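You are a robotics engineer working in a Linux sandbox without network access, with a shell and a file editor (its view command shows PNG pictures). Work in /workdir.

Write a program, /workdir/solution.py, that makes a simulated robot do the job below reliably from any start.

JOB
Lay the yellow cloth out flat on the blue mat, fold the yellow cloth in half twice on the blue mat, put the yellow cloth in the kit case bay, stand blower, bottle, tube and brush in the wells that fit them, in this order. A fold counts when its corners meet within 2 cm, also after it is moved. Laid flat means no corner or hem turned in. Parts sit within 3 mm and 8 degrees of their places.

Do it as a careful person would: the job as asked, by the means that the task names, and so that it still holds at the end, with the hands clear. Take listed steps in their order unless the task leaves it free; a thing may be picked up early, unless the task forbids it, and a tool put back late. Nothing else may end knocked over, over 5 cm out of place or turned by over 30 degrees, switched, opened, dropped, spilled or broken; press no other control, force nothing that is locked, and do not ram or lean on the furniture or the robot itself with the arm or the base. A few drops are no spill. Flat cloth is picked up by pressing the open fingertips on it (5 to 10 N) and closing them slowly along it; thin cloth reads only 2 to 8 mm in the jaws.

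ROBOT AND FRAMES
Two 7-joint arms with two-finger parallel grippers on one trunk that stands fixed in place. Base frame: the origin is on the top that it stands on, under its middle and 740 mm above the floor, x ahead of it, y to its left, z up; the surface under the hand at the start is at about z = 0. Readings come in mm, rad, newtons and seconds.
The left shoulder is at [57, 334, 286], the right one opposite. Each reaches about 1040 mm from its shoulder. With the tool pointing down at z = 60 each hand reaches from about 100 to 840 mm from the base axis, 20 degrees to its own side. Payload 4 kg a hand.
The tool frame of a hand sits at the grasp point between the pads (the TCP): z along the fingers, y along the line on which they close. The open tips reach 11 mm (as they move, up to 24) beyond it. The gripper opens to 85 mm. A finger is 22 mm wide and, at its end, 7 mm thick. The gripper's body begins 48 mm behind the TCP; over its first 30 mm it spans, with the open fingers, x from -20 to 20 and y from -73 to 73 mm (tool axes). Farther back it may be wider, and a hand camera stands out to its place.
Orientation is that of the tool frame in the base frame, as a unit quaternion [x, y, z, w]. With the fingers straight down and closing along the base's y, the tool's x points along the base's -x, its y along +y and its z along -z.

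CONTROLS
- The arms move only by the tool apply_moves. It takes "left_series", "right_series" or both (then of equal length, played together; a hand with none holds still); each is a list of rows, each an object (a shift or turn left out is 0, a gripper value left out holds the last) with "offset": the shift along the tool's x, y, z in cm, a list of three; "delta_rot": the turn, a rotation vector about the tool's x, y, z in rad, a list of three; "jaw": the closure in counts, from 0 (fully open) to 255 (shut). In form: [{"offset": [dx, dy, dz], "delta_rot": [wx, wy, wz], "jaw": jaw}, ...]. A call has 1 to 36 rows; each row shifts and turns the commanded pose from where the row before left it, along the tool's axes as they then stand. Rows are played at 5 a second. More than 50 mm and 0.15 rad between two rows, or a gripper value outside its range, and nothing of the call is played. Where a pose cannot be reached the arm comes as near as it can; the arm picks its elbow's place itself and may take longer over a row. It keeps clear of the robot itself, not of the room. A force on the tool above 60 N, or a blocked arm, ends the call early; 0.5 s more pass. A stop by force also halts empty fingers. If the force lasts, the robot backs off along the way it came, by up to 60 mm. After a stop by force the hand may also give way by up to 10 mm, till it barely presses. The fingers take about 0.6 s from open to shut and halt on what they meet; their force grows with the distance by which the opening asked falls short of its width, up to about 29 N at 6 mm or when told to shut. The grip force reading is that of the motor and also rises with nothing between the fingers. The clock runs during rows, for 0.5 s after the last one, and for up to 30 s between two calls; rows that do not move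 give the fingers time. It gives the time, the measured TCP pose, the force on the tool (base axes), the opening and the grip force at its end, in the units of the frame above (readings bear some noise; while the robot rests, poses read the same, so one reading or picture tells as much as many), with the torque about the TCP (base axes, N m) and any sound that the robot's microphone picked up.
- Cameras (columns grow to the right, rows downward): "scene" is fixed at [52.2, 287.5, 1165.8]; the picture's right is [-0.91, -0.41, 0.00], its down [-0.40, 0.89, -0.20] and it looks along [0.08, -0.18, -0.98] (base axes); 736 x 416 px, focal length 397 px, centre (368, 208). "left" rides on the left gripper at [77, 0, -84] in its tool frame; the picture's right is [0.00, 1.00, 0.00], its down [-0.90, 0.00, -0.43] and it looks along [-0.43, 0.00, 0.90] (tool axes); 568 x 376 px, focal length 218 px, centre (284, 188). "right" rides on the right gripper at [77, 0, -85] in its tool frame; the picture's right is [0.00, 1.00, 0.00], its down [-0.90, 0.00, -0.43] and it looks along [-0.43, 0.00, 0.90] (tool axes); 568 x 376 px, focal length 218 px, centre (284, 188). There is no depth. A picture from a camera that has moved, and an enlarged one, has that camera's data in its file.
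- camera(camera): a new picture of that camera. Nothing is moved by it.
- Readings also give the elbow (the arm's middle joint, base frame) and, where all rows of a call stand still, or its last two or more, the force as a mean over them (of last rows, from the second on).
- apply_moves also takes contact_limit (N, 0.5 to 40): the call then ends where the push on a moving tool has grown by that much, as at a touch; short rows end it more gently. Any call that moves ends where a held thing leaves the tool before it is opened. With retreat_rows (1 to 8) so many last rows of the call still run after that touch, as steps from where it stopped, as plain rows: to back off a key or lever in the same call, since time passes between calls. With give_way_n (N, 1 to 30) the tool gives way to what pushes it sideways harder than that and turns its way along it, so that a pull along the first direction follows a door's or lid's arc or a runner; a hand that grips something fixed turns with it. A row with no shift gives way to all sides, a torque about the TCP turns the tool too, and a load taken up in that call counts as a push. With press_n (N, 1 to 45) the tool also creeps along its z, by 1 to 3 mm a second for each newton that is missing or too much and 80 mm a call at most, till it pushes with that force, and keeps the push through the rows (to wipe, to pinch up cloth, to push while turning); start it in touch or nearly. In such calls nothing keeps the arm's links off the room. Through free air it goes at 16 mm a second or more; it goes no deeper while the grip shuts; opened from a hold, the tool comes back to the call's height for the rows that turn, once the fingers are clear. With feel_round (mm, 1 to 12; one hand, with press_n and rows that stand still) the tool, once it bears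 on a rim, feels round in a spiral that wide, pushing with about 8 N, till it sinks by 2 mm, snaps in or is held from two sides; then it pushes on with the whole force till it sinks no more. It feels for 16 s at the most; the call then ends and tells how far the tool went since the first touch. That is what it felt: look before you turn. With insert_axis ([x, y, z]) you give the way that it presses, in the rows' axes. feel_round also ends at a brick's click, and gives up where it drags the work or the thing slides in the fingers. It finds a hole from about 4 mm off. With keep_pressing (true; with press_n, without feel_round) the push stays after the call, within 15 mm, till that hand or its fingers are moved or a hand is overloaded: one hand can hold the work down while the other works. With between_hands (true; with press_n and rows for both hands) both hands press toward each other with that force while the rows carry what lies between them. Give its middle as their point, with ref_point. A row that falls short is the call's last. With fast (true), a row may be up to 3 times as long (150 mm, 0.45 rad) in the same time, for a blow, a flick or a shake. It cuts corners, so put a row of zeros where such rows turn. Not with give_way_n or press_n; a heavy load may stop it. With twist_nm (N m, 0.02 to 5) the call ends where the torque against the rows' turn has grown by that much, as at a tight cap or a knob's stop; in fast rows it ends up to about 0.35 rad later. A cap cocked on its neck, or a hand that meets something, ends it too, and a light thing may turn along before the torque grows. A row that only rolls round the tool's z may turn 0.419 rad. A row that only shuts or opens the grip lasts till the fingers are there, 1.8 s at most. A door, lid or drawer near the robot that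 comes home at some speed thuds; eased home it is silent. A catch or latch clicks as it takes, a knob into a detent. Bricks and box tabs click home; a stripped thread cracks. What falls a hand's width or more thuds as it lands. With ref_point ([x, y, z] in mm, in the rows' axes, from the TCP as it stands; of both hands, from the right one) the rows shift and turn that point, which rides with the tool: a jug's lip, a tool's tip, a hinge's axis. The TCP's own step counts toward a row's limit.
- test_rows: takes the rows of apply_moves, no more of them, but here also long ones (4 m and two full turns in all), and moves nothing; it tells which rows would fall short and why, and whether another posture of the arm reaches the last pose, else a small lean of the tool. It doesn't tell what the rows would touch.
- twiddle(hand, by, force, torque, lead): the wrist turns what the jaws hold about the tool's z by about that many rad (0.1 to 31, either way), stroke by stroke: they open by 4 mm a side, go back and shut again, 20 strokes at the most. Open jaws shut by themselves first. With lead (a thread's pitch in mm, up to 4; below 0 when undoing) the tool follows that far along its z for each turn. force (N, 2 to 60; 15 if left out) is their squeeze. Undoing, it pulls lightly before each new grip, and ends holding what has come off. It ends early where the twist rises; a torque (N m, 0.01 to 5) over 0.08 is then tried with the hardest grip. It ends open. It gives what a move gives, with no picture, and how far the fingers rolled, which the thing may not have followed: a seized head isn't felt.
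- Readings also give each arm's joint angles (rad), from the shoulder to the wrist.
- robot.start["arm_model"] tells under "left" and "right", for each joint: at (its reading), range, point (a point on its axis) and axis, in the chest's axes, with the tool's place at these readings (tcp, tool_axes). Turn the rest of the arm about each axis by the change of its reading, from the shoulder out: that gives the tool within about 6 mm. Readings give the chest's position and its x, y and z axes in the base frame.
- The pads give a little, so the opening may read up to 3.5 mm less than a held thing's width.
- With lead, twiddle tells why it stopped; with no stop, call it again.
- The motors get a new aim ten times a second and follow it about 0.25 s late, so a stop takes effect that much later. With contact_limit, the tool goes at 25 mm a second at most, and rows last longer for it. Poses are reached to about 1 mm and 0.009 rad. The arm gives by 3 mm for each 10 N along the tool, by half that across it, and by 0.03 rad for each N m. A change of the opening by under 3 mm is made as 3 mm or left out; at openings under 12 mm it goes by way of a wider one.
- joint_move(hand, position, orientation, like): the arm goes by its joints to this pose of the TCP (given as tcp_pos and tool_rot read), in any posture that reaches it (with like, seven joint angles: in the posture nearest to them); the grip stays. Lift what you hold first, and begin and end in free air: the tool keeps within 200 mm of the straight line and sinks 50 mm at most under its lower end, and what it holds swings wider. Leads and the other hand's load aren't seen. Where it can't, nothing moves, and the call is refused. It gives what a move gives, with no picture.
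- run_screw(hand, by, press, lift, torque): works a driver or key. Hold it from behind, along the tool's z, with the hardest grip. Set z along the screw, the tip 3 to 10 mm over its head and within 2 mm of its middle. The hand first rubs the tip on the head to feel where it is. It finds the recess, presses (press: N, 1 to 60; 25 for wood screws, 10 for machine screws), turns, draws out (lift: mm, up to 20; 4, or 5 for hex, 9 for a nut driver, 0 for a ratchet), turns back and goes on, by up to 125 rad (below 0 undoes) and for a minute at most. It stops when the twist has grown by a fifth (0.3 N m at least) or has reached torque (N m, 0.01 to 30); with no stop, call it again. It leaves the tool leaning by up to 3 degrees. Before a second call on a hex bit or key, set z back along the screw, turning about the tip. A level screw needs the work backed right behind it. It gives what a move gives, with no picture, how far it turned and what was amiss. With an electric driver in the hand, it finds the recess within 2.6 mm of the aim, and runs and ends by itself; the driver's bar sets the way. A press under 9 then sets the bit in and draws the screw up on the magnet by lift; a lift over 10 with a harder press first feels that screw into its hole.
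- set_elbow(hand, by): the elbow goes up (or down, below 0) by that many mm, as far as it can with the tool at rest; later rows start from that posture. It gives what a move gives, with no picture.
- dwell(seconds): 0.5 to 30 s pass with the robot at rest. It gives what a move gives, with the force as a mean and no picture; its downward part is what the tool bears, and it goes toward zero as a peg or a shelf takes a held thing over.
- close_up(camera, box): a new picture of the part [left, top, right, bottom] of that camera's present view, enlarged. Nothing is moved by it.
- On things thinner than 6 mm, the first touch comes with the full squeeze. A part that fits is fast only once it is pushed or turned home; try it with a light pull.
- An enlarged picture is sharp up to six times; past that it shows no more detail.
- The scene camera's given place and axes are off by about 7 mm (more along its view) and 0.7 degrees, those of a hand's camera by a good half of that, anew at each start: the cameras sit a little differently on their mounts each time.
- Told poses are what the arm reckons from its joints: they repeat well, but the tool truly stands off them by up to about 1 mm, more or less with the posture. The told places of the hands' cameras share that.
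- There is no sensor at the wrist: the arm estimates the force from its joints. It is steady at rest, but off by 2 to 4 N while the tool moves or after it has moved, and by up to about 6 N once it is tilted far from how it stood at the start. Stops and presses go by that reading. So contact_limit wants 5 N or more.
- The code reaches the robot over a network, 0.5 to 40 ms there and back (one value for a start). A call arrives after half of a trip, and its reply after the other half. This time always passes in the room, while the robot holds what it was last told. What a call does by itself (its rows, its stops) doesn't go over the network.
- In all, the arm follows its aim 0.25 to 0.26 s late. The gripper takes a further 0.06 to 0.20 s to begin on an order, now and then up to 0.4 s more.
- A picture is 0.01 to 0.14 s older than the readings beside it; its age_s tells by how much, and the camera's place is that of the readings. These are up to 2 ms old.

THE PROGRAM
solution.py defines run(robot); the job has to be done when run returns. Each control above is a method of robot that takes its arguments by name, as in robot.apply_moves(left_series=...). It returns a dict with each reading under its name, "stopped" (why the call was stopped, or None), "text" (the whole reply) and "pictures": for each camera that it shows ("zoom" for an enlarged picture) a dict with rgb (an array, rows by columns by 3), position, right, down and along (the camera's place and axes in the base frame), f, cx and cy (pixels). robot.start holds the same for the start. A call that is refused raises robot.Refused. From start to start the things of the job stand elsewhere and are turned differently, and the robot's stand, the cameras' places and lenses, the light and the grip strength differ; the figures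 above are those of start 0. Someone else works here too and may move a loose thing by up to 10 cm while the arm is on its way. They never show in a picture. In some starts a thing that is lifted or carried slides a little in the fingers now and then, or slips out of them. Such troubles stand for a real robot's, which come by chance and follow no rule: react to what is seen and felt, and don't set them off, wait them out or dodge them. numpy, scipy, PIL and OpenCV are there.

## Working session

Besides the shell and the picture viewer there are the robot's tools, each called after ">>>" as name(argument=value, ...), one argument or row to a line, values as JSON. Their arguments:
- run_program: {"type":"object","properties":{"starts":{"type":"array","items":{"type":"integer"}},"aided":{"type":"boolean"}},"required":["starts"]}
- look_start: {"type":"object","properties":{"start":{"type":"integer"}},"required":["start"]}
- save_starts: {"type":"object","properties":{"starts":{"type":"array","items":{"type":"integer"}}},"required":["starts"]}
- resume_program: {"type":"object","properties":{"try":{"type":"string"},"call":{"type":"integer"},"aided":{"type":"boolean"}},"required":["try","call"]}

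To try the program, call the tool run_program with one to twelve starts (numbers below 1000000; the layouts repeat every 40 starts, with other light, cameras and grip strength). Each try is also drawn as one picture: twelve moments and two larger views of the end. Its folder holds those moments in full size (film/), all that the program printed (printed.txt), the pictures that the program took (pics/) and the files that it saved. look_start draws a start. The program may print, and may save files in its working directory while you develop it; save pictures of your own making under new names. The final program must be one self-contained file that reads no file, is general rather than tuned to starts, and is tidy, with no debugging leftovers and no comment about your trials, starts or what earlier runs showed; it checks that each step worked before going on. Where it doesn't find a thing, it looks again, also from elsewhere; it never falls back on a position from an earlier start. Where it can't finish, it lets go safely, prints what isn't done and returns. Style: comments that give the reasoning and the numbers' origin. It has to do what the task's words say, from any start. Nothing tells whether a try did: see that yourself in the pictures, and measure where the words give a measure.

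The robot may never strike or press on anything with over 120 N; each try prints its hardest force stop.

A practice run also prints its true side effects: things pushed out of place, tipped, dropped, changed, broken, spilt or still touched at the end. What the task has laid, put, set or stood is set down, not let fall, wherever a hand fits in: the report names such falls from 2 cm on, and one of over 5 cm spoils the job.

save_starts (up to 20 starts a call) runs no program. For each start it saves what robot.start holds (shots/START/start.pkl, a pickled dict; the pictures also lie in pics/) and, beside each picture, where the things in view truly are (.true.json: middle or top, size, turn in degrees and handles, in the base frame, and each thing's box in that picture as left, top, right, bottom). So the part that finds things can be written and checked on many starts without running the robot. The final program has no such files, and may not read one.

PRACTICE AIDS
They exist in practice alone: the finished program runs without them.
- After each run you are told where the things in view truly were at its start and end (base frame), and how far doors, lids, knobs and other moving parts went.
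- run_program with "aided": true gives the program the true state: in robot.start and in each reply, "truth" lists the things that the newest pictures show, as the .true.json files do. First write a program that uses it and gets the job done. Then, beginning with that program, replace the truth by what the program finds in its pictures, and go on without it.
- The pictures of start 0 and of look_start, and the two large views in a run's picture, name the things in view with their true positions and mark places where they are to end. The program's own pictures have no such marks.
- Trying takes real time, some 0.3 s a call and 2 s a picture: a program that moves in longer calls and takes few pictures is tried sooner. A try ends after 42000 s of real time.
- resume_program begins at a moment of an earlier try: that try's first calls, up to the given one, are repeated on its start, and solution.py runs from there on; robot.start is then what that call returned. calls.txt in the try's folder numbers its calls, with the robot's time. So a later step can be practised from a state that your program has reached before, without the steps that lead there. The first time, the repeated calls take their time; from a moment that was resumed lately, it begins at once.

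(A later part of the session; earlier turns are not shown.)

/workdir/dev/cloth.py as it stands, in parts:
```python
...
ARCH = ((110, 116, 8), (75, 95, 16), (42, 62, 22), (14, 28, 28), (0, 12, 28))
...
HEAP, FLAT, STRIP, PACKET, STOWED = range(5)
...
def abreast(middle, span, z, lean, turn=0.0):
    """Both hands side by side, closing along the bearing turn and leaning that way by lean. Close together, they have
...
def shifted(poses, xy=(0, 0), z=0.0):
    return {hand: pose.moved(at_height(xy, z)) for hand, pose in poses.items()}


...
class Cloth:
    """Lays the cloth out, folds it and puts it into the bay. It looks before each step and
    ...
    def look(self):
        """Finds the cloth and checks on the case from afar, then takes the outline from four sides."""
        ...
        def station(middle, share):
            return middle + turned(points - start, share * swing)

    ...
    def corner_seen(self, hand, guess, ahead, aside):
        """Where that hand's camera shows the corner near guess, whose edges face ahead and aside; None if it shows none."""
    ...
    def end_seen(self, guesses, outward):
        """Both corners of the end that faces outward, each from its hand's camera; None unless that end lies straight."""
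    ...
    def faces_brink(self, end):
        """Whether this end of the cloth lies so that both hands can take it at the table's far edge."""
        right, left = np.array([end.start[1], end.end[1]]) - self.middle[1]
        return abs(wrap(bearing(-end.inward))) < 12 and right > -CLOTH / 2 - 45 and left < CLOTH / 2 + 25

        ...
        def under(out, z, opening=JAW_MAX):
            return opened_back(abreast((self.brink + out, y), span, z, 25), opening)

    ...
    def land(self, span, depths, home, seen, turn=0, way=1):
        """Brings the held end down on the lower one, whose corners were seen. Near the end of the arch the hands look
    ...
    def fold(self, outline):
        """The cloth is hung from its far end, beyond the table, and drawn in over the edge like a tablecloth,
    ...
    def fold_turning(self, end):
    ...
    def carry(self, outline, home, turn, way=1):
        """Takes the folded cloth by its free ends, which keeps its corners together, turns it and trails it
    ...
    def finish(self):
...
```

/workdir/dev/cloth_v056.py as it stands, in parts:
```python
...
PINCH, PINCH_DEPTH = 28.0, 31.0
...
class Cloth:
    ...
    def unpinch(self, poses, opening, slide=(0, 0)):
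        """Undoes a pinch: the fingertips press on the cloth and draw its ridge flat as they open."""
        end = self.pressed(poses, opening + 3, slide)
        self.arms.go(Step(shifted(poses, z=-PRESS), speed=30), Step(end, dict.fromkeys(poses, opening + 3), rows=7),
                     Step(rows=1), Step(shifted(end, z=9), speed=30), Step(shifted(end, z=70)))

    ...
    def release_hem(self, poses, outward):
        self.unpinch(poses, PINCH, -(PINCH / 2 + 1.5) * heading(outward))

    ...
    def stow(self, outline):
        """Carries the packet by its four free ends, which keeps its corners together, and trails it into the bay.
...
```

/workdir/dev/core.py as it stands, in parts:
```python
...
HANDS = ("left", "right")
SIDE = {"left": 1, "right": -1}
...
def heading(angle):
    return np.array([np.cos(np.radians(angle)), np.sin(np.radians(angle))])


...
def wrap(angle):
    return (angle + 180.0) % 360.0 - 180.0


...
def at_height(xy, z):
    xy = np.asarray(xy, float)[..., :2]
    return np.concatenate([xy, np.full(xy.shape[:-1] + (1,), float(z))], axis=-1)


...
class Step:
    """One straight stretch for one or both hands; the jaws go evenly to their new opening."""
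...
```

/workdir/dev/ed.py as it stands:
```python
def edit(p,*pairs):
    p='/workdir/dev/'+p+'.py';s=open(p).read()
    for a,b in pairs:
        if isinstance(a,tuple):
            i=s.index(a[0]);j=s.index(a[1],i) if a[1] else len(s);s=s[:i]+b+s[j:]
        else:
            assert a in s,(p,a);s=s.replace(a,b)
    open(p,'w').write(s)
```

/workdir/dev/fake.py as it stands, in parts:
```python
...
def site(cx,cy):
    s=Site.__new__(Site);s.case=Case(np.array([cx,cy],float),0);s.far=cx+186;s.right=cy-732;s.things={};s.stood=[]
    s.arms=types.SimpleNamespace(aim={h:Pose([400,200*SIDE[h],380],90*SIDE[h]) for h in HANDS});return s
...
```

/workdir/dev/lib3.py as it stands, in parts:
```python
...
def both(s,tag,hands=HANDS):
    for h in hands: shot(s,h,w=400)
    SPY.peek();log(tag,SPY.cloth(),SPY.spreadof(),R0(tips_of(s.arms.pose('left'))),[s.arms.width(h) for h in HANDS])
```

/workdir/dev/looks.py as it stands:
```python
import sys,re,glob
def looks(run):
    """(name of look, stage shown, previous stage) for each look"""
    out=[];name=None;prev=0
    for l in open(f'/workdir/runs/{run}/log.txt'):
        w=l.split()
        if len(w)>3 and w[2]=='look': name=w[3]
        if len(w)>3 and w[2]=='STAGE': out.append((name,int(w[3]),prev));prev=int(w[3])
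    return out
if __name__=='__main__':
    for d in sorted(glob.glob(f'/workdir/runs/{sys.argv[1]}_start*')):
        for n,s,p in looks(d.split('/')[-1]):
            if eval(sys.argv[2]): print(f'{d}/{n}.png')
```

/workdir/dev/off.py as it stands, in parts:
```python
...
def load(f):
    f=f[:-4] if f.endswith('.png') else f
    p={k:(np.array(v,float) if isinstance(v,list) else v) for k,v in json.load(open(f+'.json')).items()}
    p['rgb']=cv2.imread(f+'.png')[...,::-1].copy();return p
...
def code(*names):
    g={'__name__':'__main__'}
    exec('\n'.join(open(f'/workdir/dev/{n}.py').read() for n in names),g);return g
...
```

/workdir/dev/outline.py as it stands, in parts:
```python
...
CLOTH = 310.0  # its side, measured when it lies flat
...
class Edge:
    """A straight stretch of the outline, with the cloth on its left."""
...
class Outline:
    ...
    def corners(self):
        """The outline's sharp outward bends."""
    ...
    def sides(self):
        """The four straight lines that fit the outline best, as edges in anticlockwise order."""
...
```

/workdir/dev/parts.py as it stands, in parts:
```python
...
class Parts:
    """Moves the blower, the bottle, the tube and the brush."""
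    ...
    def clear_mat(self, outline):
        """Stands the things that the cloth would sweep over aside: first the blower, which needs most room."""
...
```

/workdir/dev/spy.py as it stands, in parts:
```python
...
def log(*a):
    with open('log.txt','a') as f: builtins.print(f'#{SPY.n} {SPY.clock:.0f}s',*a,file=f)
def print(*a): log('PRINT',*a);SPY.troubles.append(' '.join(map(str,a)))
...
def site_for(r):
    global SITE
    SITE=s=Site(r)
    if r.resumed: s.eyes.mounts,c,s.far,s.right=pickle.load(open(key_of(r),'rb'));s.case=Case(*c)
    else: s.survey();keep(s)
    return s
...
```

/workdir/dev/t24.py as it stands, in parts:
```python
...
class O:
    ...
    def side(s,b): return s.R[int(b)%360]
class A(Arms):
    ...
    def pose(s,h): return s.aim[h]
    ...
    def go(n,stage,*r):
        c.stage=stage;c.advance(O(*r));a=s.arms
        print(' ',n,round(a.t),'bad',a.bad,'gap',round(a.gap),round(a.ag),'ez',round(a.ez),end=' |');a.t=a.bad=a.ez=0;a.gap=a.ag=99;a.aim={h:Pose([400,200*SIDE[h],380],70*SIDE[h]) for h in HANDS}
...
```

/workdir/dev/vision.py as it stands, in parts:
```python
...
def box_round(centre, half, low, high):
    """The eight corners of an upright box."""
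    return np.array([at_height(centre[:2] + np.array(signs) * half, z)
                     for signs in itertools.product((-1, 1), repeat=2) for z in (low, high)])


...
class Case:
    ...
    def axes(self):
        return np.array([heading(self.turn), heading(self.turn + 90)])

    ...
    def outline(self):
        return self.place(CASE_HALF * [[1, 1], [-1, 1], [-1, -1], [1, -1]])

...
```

View /workdir/pics/a.png

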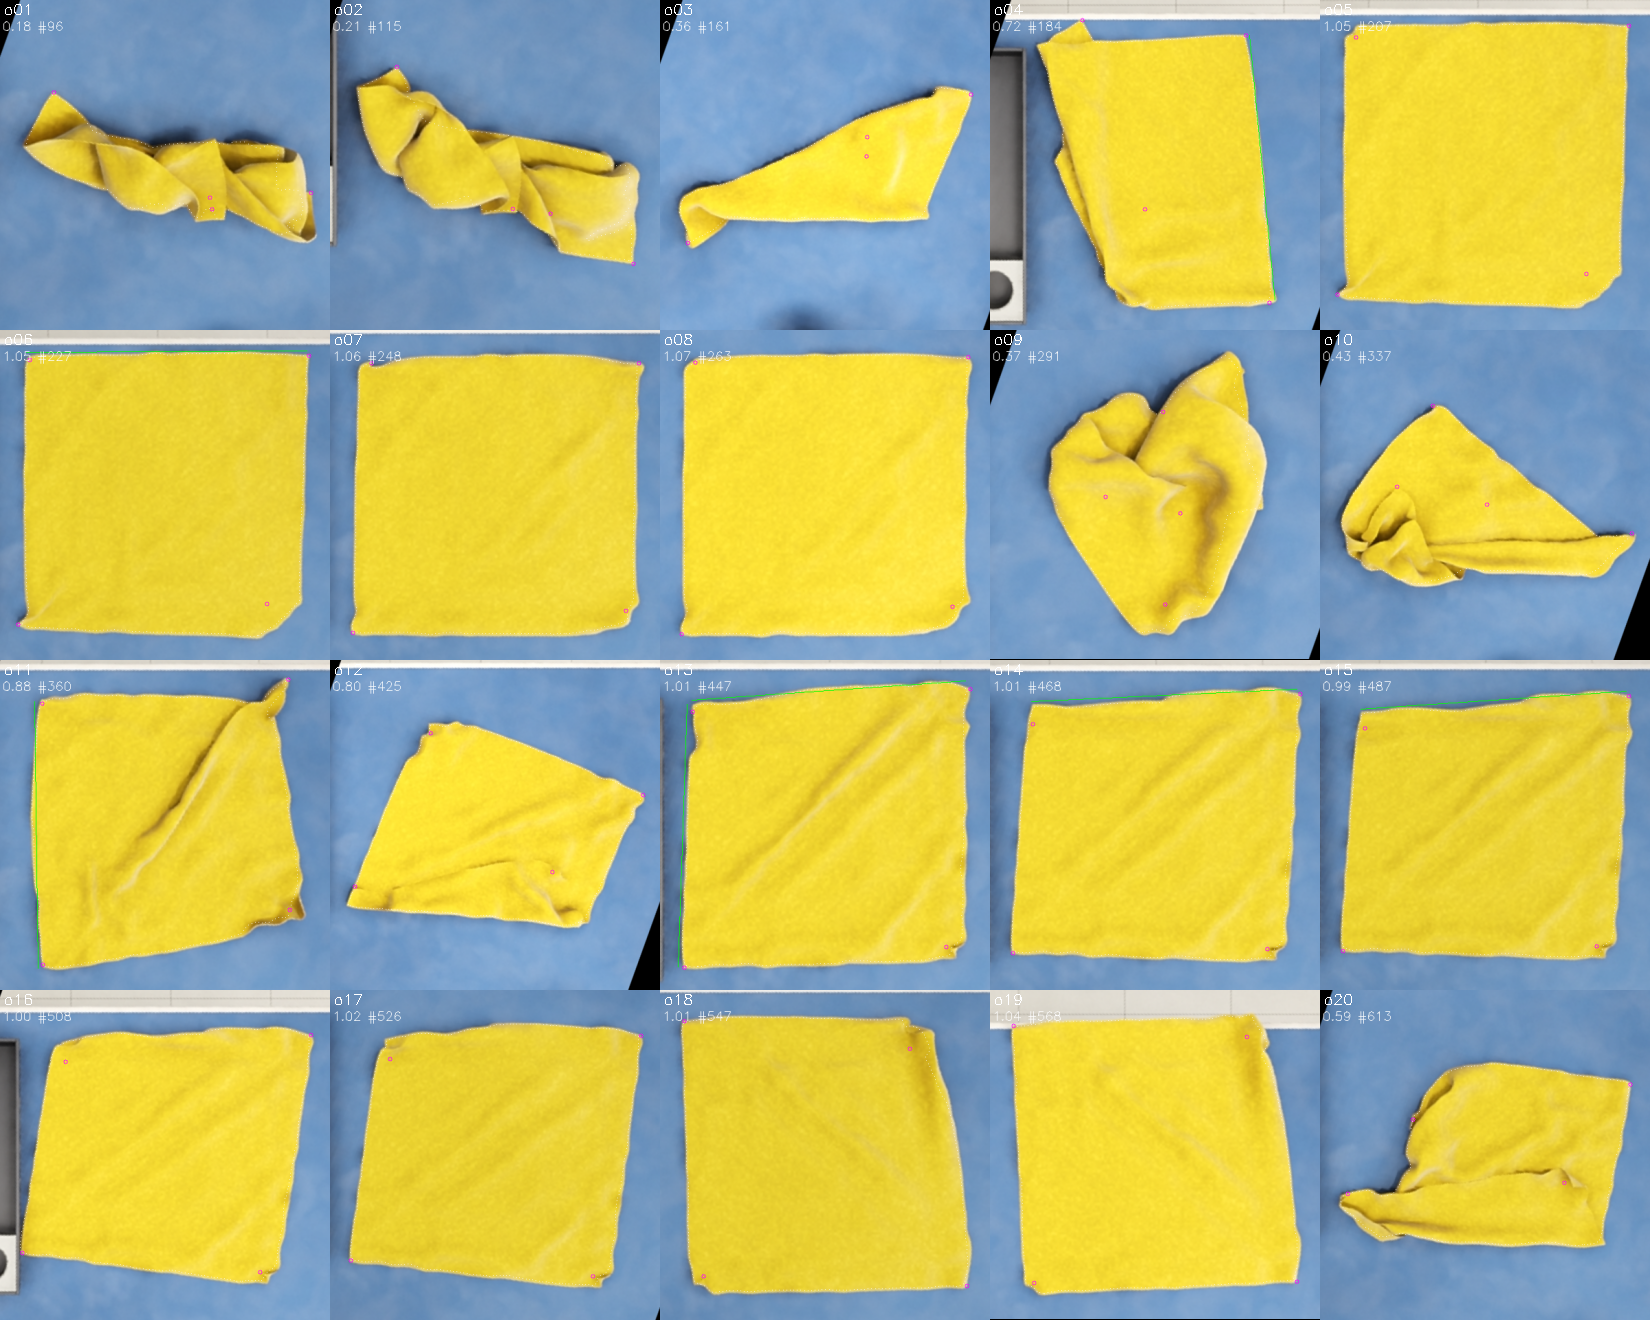

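```bash
cd /workdir/dev; cat off.py | head -40; cat corners.py; grep -n "'corners'" -r ../runs/056_start22/*.txt | head -2
```

```text
import json,cv2,numpy as np,glob
def load(f):
    f=f[:-4] if f.endswith('.png') else f
    p={k:(np.array(v,float) if isinstance(v,list) else v) for k,v in json.load(open(f+'.json')).items()}
    p['rgb']=cv2.imread(f+'.png')[...,::-1].copy();return p
def truth(s): return {t['name']:t for t in json.load(open(f'/workdir/shots/{s}/pics/000_scene.true.json'))['things']}
def proj(p,P):
    d=np.asarray(P,float)-p['position'];z=d@p['along']
    return np.stack([p['cx']+p['f']*(d@p['right'])/z,p['cy']+p['f']*(d@p['down'])/z],-1)
def samp(p,P):
    m=proj(p,P).astype(np.float32)-.5
    return cv2.remap(p['rgb'],m[...,0],m[...,1],cv2.INTER_CUBIC)
def save(name,im): cv2.imwrite('/workdir/pics/'+name+'.png',np.ascontiguousarray(im[...,::-1]))
def tile(ims,cols):
    h=max(i.shape[0] for i in ims);w=max(i.shape[1] for i in ims)
    ims=[np.pad(i,((0,h-i.shape[0]),(0,w-i.shape[1]),(0,0))) for i in ims]
    while len(ims)%cols: ims.append(np.zeros_like(ims[0]))
    return np.vstack([np.hstack(ims[i:i+cols]) for i in range(0,len(ims),cols)])
def code(*names):
    g={'__name__':'__main__'}
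    exec('\n'.join(open(f'/workdir/dev/{n}.py').read() for n in names),g);return g
def draw_outline(G,o,half=190,scale=1.5,k=0,centre=None):
    c=o.middle if centre is None else centre
    pts=G['grid'](c-half,c+half,1/scale)[::-1,::-1]
    im=np.ascontiguousarray(samp(dict(position=o.views[k].position,right=o.views[k].axes[:,0],down=o.views[k].axes[:,1],along=o.views[k].axes[:,2],f=o.views[k].f,cx=o.views[k].centre[0],cy=o.views[k].centre[1],rgb=o.views[k].picture['rgb']),G['at_height'](pts,1)))
    px=lambda p:tuple(int(round(v)) for v in((pts[0,0]-p)*scale)[::-1])
    for p in o.line[::2]: cv2.circle(im,px(p),0,(255,255,255),1)
    for q in o.corners:
        good=abs(q.angle-90)<15
        for e in(q.before,q.after): cv2.line(im,px(e.start),px(e.end),(255,0,0) if good else (0,255,0),1)
        cv2.putText(im,f'{q.angle:.0f} {q.before.length:.0f}/{q.after.length:.0f}',px(q.tip),0,.4,(255,255,255),1)
    return im,px
# corners.py out RUN cond : rectified crops round the true corners
from off import *
from looks import looks
import pickle,sys
G=code('core','vision');View,grid,at_height=G['View'],G['grid'],G['at_height']
rows=[]
for d in sorted(glob.glob(f'/workdir/runs/{sys.argv[2]}_start*')):
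    for n,s,p in looks(d.split('/')[-1]):
        st=int(d.split('start')[1])
        if not eval(sys.argv[3]): continue
        *V,T=pickle.load(open(f'{d}/{n}.pkl','rb'));V=[View(*v) for v in V];C=np.array(T['own_corners']);row=[]
        spots=C if s<2 and p==0 else [C[np.argmin(C[:,0])],C[np.argmax(C[:,0])]] if p==1 else [C.mean(0)]
        for c in spots:
            H=40;pts=grid(c[:2]-H,c[:2]+H,H/90)[::-1,::-1]
            v=min([v for v in V if v.shows(c) and v.clear_of_hand(c)] or V,key=lambda v:np.linalg.norm(v.position-c)/v.f)
            im=np.ascontiguousarray(np.dstack([v.sample(v.picture['rgb'][...,k],at_height(pts,2)) for k in range(3)]).astype(np.uint8))
            for q in C:
                u=v.on_plane(v.project(q),2);cv2.circle(im,tuple(int(x) for x in((pts[0,0]-u)*90/H)[::-1]),3,(255,0,255),1)
            cv2.putText(im,f'{st}{n} z{c[2]:.0f}',(2,12),0,.42,(255,255,255),1);row.append(im)
        rows+=row
save(sys.argv[1],tile(rows,8))
```

```bash
cd /workdir/dev; cat > t31.py <<'E'
# per-corner state at each look with a nearly open cloth, and the action between
from off import *
import pickle,sys,re,os
G=code('core','vision','survey','outline');G['log']=lambda *a:None
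View,Outline=G['View'],G['Outline']
for d in sorted(glob.glob(f'/workdir/runs/{sys.argv[1]}_start*')):
    line=d.split('start')[1]+':';act=''
    for l in open(d+'/log.txt'):
        w=l.split()
        if len(w)>3 and w[2]=='look': name=w[3]
        if len(w)>3 and w[2]=='spread': act=f' >{w[-1]}/{w[3]}'
        if len(w)>3 and w[2]=='sweep': act=' >sw'
        if len(w)>3 and w[2]=='snatch': act=' >air'
        if len(w)>3 and w[2]=='PRINT': act+='!'
        if len(w)>3 and w[2]=='STAGE':
            *V,T=pickle.load(open(f'{d}/{name}.pkl','rb'));C=np.array(T['own_corners']);line+=act;act=''
            if T['lies_open']>.8:
                m=C.mean(0)[:2];o=Outline([View(*v) for v in V],m-230,m+230)
                P=np.array([e.start for e in o.sides]);P=P[np.argsort([G['bearing'](p-m)%360 for p in P])][[0,3,1,2]] # FL FR NL NR
                r=[]
                for p in P:
                    c=C[np.argmin(np.linalg.norm(C[:,:2]-p,axis=1))];g=np.linalg.norm(c[:2]-p)
                    r.append('.' if g<13 else f"{g:.0f}{'u' if c[2]<3 else 't'}")
                line+=f" [{r[0]} {r[1]}|{r[2]} {r[3]}]"
            else: line+=f" {T['lies_open']}"
            if w[3]!='0': line+='F';break
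    print(line)
E
python3 t31.py 056
```

```text
13: 0.23 >air 0.72 >air 0.43 >180/170 0.69 >180/303 [13t .|14u .]F
14: 0.19 >air 0.46 >0/158 0.76 >180/292 [. .|15u .]F
15: 0.21 >air 0.46 >air 0.59 >0/311 [. .|. .]F
16: 0.19 >air 0.59 >0/230 [75u .|16t .] >air 0.62 >0/310 [. .|. .]F
17: 0.22 >air 0.51 >0/305 [. .|. .]F
18: 0.27 >air 0.34 >0/146 0.43 >air 0.4 >180/258 0.45 >180/283 0.56 >0/307 [. .|. 34u] >180/297 [. .|. .]F
19: 0.24 >air 0.65 >air 0.65 >0/190 0.74 >air 0.6 >0/150 0.57 >air 0.51 >air 0.69 >0/281 [18u .|. .]F
20: 0.21 >air 0.62 >0/309 [. .|. .]F
21:! 0.19 >air 0.38 >0/126 0.58 >180/277 [. .|. 21u]F
22: 0.17! 0.21 >air 0.35 >180/160 0.66 >180/300 [18t .|. 49u] >sw [. .|. 50u] >0/312 [15t .|. 25u] >sw [13t .|. 31u] >180/279! 0.36 >air 0.4 >0/240 [16u 30t|. 19t] >air 0.73 >0/265 [. 14u|. 22t] >0/303 [14u .|. 21t] >0/303 [14u .|. 21t] >0/305 [32u .|. 22t] >sw [33u 15u|. 21t] >0/258 [. 38u|23t 13u] >sw [. 30u|14t .] >air 0.54
23: 0.21 >air 0.61 >0/226 [. 51t|. 41t] >0/311 [. 18u|. .]F
24: 0.22 >air 0.38 >air 0.49 >180/226 0.42 >air 0.59 >180/284 0.63 >0/190 0.65 >180/299 [. .|. 21u] >sw [. .|. 23u] >180/290 [. .|27u .] >sw [. .|27u .] >180/312 [15t .|. .] >sw [. .|. .]F
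```

```bash
cd /workdir/dev; python3 corners.py a 056 "s==1 and p==0"
```

```text
(no output)
```

View /workdir/pics/a.png

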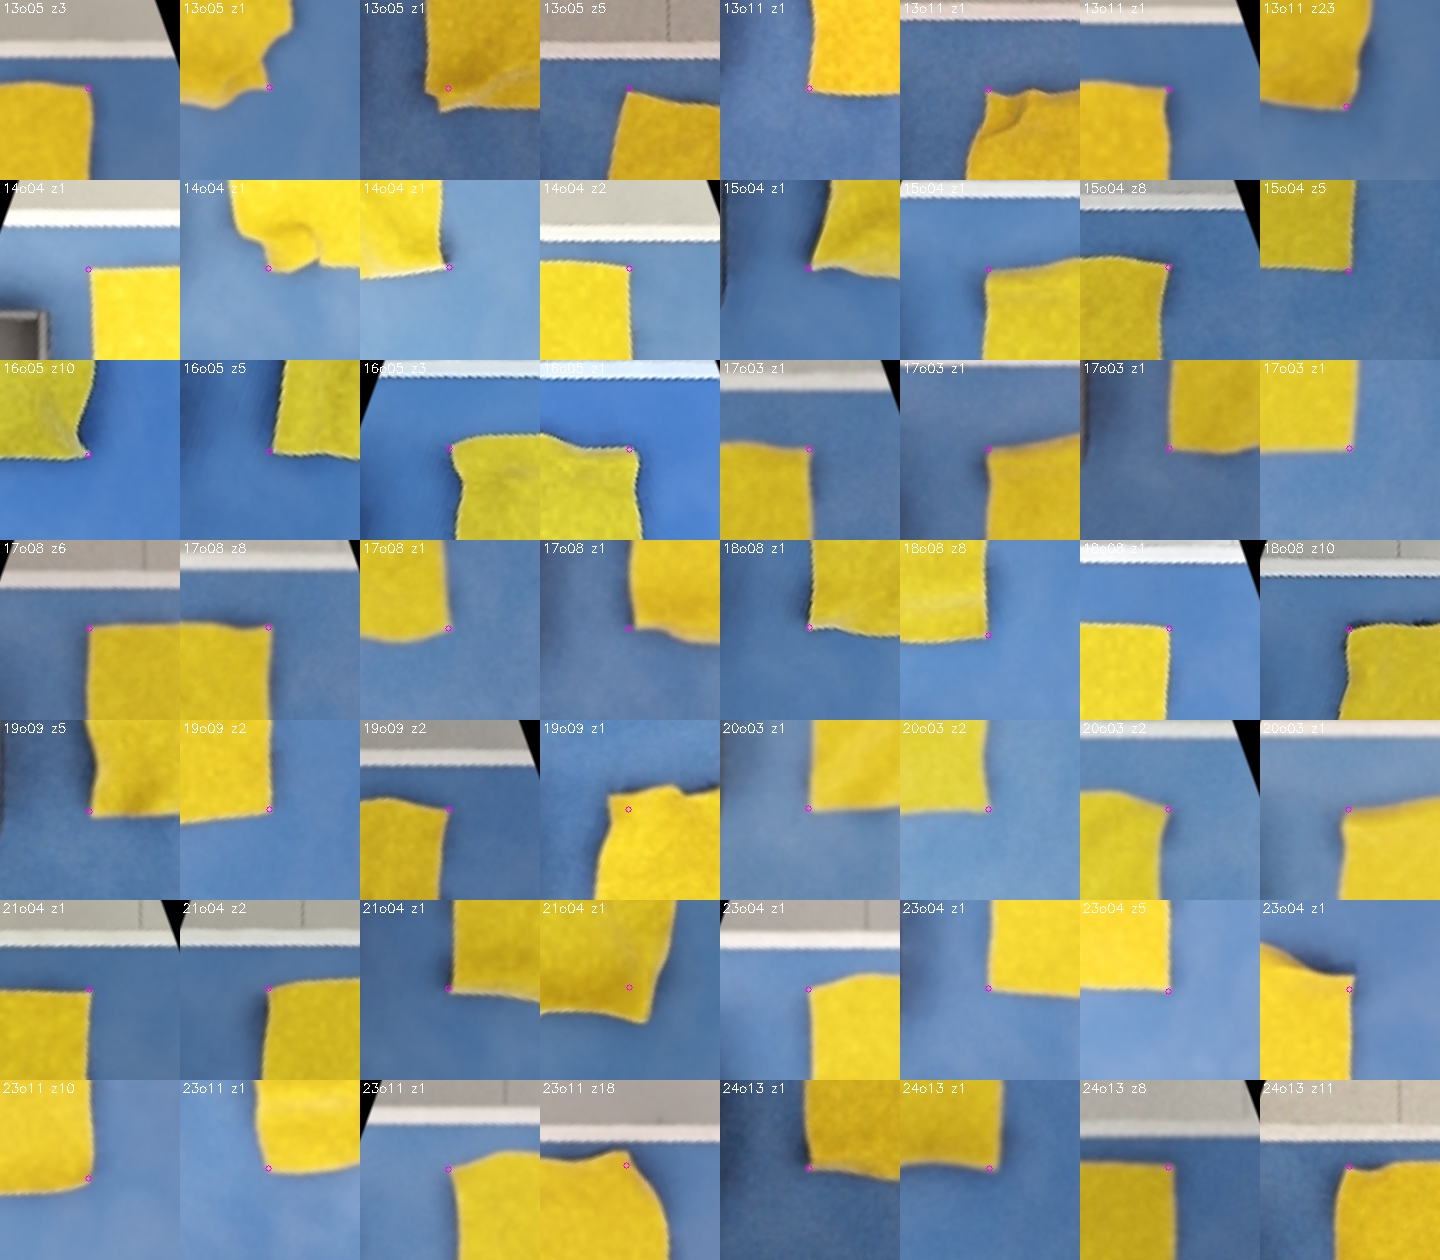

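```bash
cd /workdir/dev; cat > t32.py <<'E'
from off import *
from looks import looks
import pickle,sys
G=code('core','vision','survey','outline');G['log']=lambda *a:None
View,Outline=G['View'],G['Outline'];cdist=G['cdist']
for d in sorted(glob.glob(f'/workdir/runs/{sys.argv[1]}_start*')):
    for n,s,p in looks(d.split('/')[-1]):
        if not(s==1 and p==0): continue
        *V,T=pickle.load(open(f'{d}/{n}.pkl','rb'));C=np.array(T['own_corners']);m=C.mean(0)[:2];o=Outline([View(*v) for v in V],m-230,m+230)
        r=[]
        for e in o.sides:
            c=C[np.argmin(np.linalg.norm(C[:,:2]-e.start,axis=1))];ins=cv2.pointPolygonTest(o.line.astype(np.float32),tuple(map(float,c[:2])),True)
            dd=np.linalg.norm(o.line-e.start,axis=1);near=o.line[dd<45]
            pe=o.sides[o.sides.index(e)-1]
            dev=np.minimum(np.abs((near-e.start)@e.inward),np.abs((near-e.start)@pe.inward)).max()
            r.append(f"{'*' if ins>2.5 and c[2]<3 else ' '}{ins:3.0f} g{dd.min():2.0f} d{dev:2.0f}")
        print(d[-2:],n,[round(e.length) for e in o.sides],round(o.area/310**2,3),'|'.join(r))
E
python3 t32.py 056
```

```text
13 o05 [307, 308, 308, 300] 0.974 *  7 g 7 d 5|  -4 g15 d12|  -2 g 2 d 3|  -3 g 9 d 8
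13 o11 [306, 305, 313, 298] 0.974   -2 g 1 d 7|   2 g 8 d 7|  -4 g 7 d 5|  -3 g10 d 8
14 o04 [302, 308, 315, 304] 0.982   -4 g14 d11|  -5 g 5 d 4|  -2 g 6 d 5|  -3 g 3 d 2
15 o04 [298, 310, 309, 296] 0.961   -5 g 2 d 5|  -2 g 1 d 2|  -2 g 3 d 3|  -3 g 7 d 5
16 o05 [304, 309, 310, 307] 0.985   -4 g 1 d 3|  -7 g 9 d 8|  -2 g11 d 9|  -3 g 4 d 3
17 o03 [306, 313, 308, 304] 0.988   -4 g 2 d 3|  -2 g 4 d 3|  -3 g 5 d 3|  -3 g 7 d 6
17 o08 [301, 313, 310, 310] 0.993   -5 g 7 d 6|  -3 g 3 d 4|  -2 g 5 d 4|  -2 g 6 d 4
18 o08 [300, 313, 314, 310] 0.998   -5 g 1 d 3|  -3 g 1 d 2|  -2 g 3 d 2|  -2 g 8 d 6
19 o09 [309, 308, 303, 298] 0.963   -1 g 6 d 6|  -1 g 4 d 3|  -4 g 6 d 5|*  7 g 9 d 8
20 o03 [304, 310, 307, 307] 0.982   -4 g 3 d 3|  -3 g 2 d 3|  -4 g 8 d 6|  -3 g 8 d 6
21 o04 [303, 303, 314, 314] 0.987   -3 g 8 d 7|*  8 g10 d 8|  -4 g 5 d 3|  -2 g 8 d 6
23 o04 [311, 308, 301, 310] 0.987   -3 g 4 d 3|  -3 g 2 d 2|   0 g12 d11|  -3 g 8 d 6
23 o11 [308, 307, 307, 305] 0.982   -2 g 9 d 6|  -0 g 7 d 5|   2 g12 d 8|  -3 g 4 d 3
24 o13 [306, 304, 312, 315] 0.999   -3 g 9 d 8|  -2 g 1 d 4|  -2 g 3 d 2|  -1 g 5 d 5
```

```bash
cd /workdir/dev; python3 - <<'E'
from ed import edit
edit('cloth',
(("    def fold_turning(","    def carry("),""),
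("        if self.stage == FLAT and VARIANT == 'A':\n            return self.fold_turning(end)\n",""),
(("    def land(self","        follow(ARCH[:3]"),'''    def land(self, span, depths, seen):
        """Brings the held end down on the lower one, whose corners were seen. Near the end of the arch the hands look
        again, from where a curled hem deceives less. The far fingers then lie between the halves, and are drawn out level."""
        def follow(stations, corners, speed):
            y = (corners["left"][1] + corners["right"][1]) / 2
            path = [{hand: abreast((corners[hand][0] - depths[hand] - short, y), span, z, lean)[hand] for hand in HANDS}
                    for short, z, lean in stations]
            self.arms.go(*(Step(poses, speed=speed) for poses in path), Step(rows=2))
            return path[-1]

'''),
("self.end_seen(seen, outward) or seen, 50), 18, ahead)","self.end_seen(seen) or seen, 50), 18)"),
("Step(shifted(poses, out * ahead), speed=35)","Step(shifted(poses, (out, 0)), speed=35)"),
("Step(shifted(poses, (out + 20) * ahead, 30), speed=60), Step(shifted(poses, (out + 20) * ahead, 70)))","Step(shifted(poses, (out + 20, 0), 30), speed=60), Step(shifted(poses, (out + 20, 0), 70)))"),
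("self.land(span, depths, home, seen)","self.land(span, depths, seen)"),
("self.end_seen(planned, 0)","self.end_seen(planned)"),
("for hand in HANDS}, 0)\n        if DEBUG: both(self.site, 'ready')","for hand in HANDS})\n        if DEBUG: both(self.site, 'ready')"),
('''def opened_back(poses, opening, ahead=(1, 0)):
    """The same hands opened backward: the fingertips that are ahead stay where they are."""''','''def opened_back(poses, opening):
    """The same hands opened toward the robot: their far fingertips stay where they are."""'''),
("np.sign(pose.axes[:2, 1] @ ahead)","np.sign(pose.axes[0, 1])"),
(("    def corner_seen(","        view = self.site.eyes.look(hand, box_round(guess"),'''    def corner_seen(self, hand, guess):
        """Where that hand's camera shows the far end's corner on its side; None if it shows none near guess."""
        ahead, aside = heading(0), heading(90 * SIDE[hand])
'''),
(("    def end_seen(","    def faces_brink("),'''    def end_seen(self, guesses):
        """Both corners of the far end; None unless that end lies straight and has its whole width."""
        seen = {hand: self.corner_seen(hand, guesses[hand]) for hand in HANDS}
        if any(corner is None for corner in seen.values()):
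            return None
        skew, width = seen["left"] - seen["right"]
        return seen if abs(width - (guesses["left"] - guesses["right"])[1]) < 18 and abs(skew) < 0.2 * width else None

'''),
# laying a pinched hem down
('''down + ((run - 30, 25), (run - 8, 8), (run, 0))]''','''down + (
            (run - 14, 30), (run - 17, 11), (run - 14, 3), (run, 0))]'''),
("        stations += [station(end + at_height((run - gone) * back, z), 1)","        # The flap beyond the pinch comes down straight, or it would catch on the mat and tuck under.\n        stations += [station(end + at_height((run - gone) * back, z), 1)"),
("for poses in path[:-6]), Step(rows=4),","for poses in path[:-7]), Step(rows=4),"),
("zip(path[-6:-1], (150, 100, 130, 130, 70))","zip(path[-7:-1], (150, 100, 130, 130, 50, 40))"),
(("    def spread(self","        plans = []"),'''    @staticmethod
    def handles(outline):
        """The stretches of hem by which the cloth can be trailed out, each with its flaws in mm."""
        if outline.area < OPEN:
            return outline.hems + [(edge, 60 + (CLOTH - edge.length) / 3) for edge in outline.hem_parts if 120 < edge.length < CLOTH - 25]

        def eared(tip):
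            return any(np.linalg.norm(ear.tip - tip) < 30 for ear in outline.ears)

        def cut(tip):
            return np.linalg.norm(outline.line - tip, axis=1).min() * (1.5 if eared(tip) else 0.7)

        # A corner that is held stays as it is, so a hem should have its full length and no ear.
        sides = [(Edge(side.start + cut(side.start) * side.along, side.end - cut(side.end) * side.along), 25) for side in outline.sides]
        return [(edge, flaws + abs(CLOTH - edge.length) + 30 * (eared(edge.start) + eared(edge.end))) for edge, flaws in outline.hems + sides]

    def spread(self, outline):
        """Trails the cloth out by the neatest hem, or by a long part of one. Returns whether it did.
        A corner that tucked under tends to do so again, so chance has a growing share in the choice."""
'''),
("sorted(edges, key=lambda pair: pair[1])[:5]","sorted(self.handles(outline), key=lambda pair: pair[1])[:5]"),
("tucks_stay = 25 if outward == 0 and outline.area > 0.88 * CLOTH ** 2 else 0","tucks_stay = 45 if outward == 0 and outline.area > OPEN else 0"),
("self.random.uniform(0, 8 * self.spreads)","self.random.uniform(0, 6 * self.spreads)"),
("self.swept = outline.area > 0.88 * CLOTH ** 2 and","self.swept = outline.area > OPEN and"),
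("NARROW = 0.75 * CLOTH  # tells a folded side from a whole one\n","NARROW = 0.75 * CLOTH     # tells a folded side from a whole one\nOPEN = 0.87 * CLOTH ** 2  # with this area no more than corners and hems are turned in\n"),
)
edit('outline',("gaps.min() > 14.5 or","gaps.min() > 12.5 or"))
edit('t24',("c.corner_seen=lambda h,g,a,b:g+1.","c.corner_seen=lambda h,g:g+1."),("for v in 'AB':","for v in 'B':"))
E
cat > fold.py <<'E'
@guarded
def run(r):
    global STOP,ROUNDS
    ROUNDS=40
    STOP=lambda c:r.clock>(480 if c.stage==0 else 700) and c.stage!=4
    s=site_for(r);c=Cloth(s);p=Parts(s)
    p.clear_mat(c.look())
    c.finish()
E
python3 t24.py
cat > t33.py <<'E'
# which spread would be chosen at the nearly open looks
from fake import *
from looks import looks
import pickle,re
for d in sorted(glob.glob('/workdir/runs/056_start*')):
    if d[-2:] not in('22','24','18'): continue
    for n,st,p in looks(d.split('/')[-1]):
        *V,T=pickle.load(open(f'{d}/{n}.pkl','rb'))
        if T['lies_open']<.85 or st: continue
        C=np.array(T['own_corners']);m=C.mean(0)[:2];o=Outline([View(*v) for v in V],m-230,m+230)
        s=site(*((295,360) if d[-2:]=='18' else (345,360)));c=Cloth(s);c.spreads=2;out=[]
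        G['log']=lambda *a:out.append(' '.join(map(str,a[1:]))) if a[0]=='spread' else None
        c.take=lambda *a:None;t=time.time();c.spread(o)
        print(d[-2:],n,[e.tip.round().astype(int).tolist() for e in o.ears],out,round(time.time()-t,1))
E
python3 t33.py
```

```text
  B 38 bad 0 gap 40 99 ez 0 |  turn 33 bad 0 gap 23 47 ez 0 |  T2 44 bad 0 gap 24 42 ez 4 |  stow 35 bad 0 gap 13 47 ez 0 |
  B 38 bad 0 gap 40 99 ez 0 |  turn 33 bad 0 gap 27 47 ez 0 |  T2 44 bad 0 gap 24 42 ez 4 |   BAD ['right'] [445. 290.  42.] -270 [ 10. -11.] [  52.   74.    0.   28.  -16.   76. -138.]
  stow 36 bad 1 gap 13 32 ez 8 |
  B 38 bad 0 gap 40 99 ez 0 |  turn 33 bad 0 gap 23 60 ez 0 |  T2 44 bad 0 gap 24 42 ez 0 |  stow 35 bad 0 gap 13 47 ez 0 |
  B 38 bad 0 gap 40 99 ez 0 |  turn 33 bad 0 gap 27 60 ez 0 |  T2 44 bad 0 gap 24 42 ez 0 |  stow 36 bad 0 gap 13 25 ez 4 |
18 o07 [[455, 201]] ['298 faces -174 to 180', '290 faces -173 to 180', '297 faces 92 to 180'] 0.9
22 o05 [[207, -107], [519, 196]] ['273 faces -92 to 180', '261 faces 178 to 180', '283 faces 90 to 180'] 0.6
22 o06 [[207, -107], [519, 196]] ['273 faces -92 to 180', '291 faces 90 to 180', '262 faces 178 to 180'] 0.7
22 o07 [[197, -104]] ['298 faces 89 to 180', '286 faces -180 to 180', '296 faces 1 to 0'] 0.6
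22 o08 [[158, -142], [465, 168]] ['293 faces 90 to 180', '279 faces -180 to 180', '277 faces -91 to 180'] 0.6
22 o13 [[212, -82]] ['302 faces 4 to 0', '285 faces -179 to 180', '289 faces 6 to 0'] 1.0
22 o14 [[200, -88]] ['303 faces 3 to 0', '287 faces -94 to 180', '301 faces 6 to 0'] 0.8
22 o15 [[200, -88]] ['305 faces 4 to 0', '304 faces 6 to 0', '287 faces 178 to 180'] 0.8
22 o16 [[199, -62], [514, -113], [500, 204]] ['278 faces -99 to 180', '280 faces 3 to 0'] 0.6
22 o17 [[164, -89], [482, -134]] ['288 faces 173 to 180', '277 faces -98 to 180', '283 faces 2 to 0'] 0.7
22 o18 [[194, 162], [201, -162], [500, -105]] ['287 faces 92 to 180', '281 faces -179 to 180', '250 faces -1 to 0'] 0.6
22 o19 [[229, 128], [243, -192]] ['292 faces 93 to 180', '287 faces -178 to 180', '280 faces -81 to 0'] 0.5
24 o08 [[217, 187]] ['290 faces -91 to 180', '306 faces 0 to 0', '281 faces -92 to 180'] 0.7
24 o09 [] ['303 faces -175 to 180', '314 faces 90 to 180', '299 faces -177 to 180'] 0.5
24 o10 [] ['312 faces -89 to 180', '309 faces -88 to 180', '303 faces 96 to 180'] 1.0
24 o11 [[204, -98]] ['303 faces 96 to 180', '313 faces -89 to 180', '301 faces 100 to 180'] 1.2
24 o12 [[520, 198]] ['309 faces 180 to 180', '302 faces -91 to 180', '302 faces -91 to 180'] 0.7
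```

```bash
cd /workdir/dev; python3 - <<'E'
from ed import edit
edit('cloth',
("flaws + abs(CLOTH - edge.length) + 30 * (eared","flaws + 2 * abs(CLOTH - edge.length) + 25 * (eared"),
("""                        tucks_stay = 45 if outward == 0 and outline.area > OPEN else 0
""","""                        # Only the table's edge turns tucks out, and only in a hem that it hasn't just had.
                        tucks_stay = (outline.area > OPEN) * (45 * (outward == 0) + 45 * (abs(wrap(lead - self.held)) < 45))
"""),
("        self.random = np.random.default_rng(1)\n","        self.held = 0  # the bearing that the hem faces by which it was last laid\n        self.random = np.random.default_rng(1)\n"),
("                    self.release_hem(path[-1], outward)\n","                    self.unpinch(path[-1], PINCH, -(PINCH / 2 + 1.5) * heading(outward))\n                    self.held = outward\n"),
("""    def release_hem(self, poses, outward):
        self.unpinch(poses, PINCH, -(PINCH / 2 + 1.5) * heading(outward))

""",""),
)
E
python3 t33.py | cut -c1-110 | sed -n '2,9p'; cd ..; ./mk core vision survey outline hang cloth parts spy lib3 fold
```

```text
22 o05 [[207, -107], [519, 196]] ['283 faces 90 to 180', '273 faces -92 to 180', '261 faces 178 to 180'] 0.6
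22 o06 [[207, -107], [519, 196]] ['291 faces 90 to 180', '273 faces -92 to 180', '262 faces 178 to 180'] 0.7
22 o07 [[197, -104]] ['298 faces 89 to 180', '286 faces -180 to 180', '279 faces -91 to 180'] 0.6
22 o08 [[158, -142], [465, 168]] ['293 faces 90 to 180', '279 faces -180 to 180', '277 faces -91 to 180'] 0.6
22 o13 [[212, -82]] ['285 faces -179 to 180', '302 faces 4 to 0', '289 faces 6 to 0'] 0.9
22 o14 [[200, -88]] ['287 faces -94 to 180', '286 faces 178 to 180', '303 faces 3 to 0'] 0.8
22 o15 [[200, -88]] ['287 faces 178 to 180', '305 faces 4 to 0', '281 faces -94 to 180'] 0.8
22 o16 [[199, -62], [514, -113], [500, 204]] ['278 faces -99 to 180', '280 faces 3 to 0'] 0.6
```

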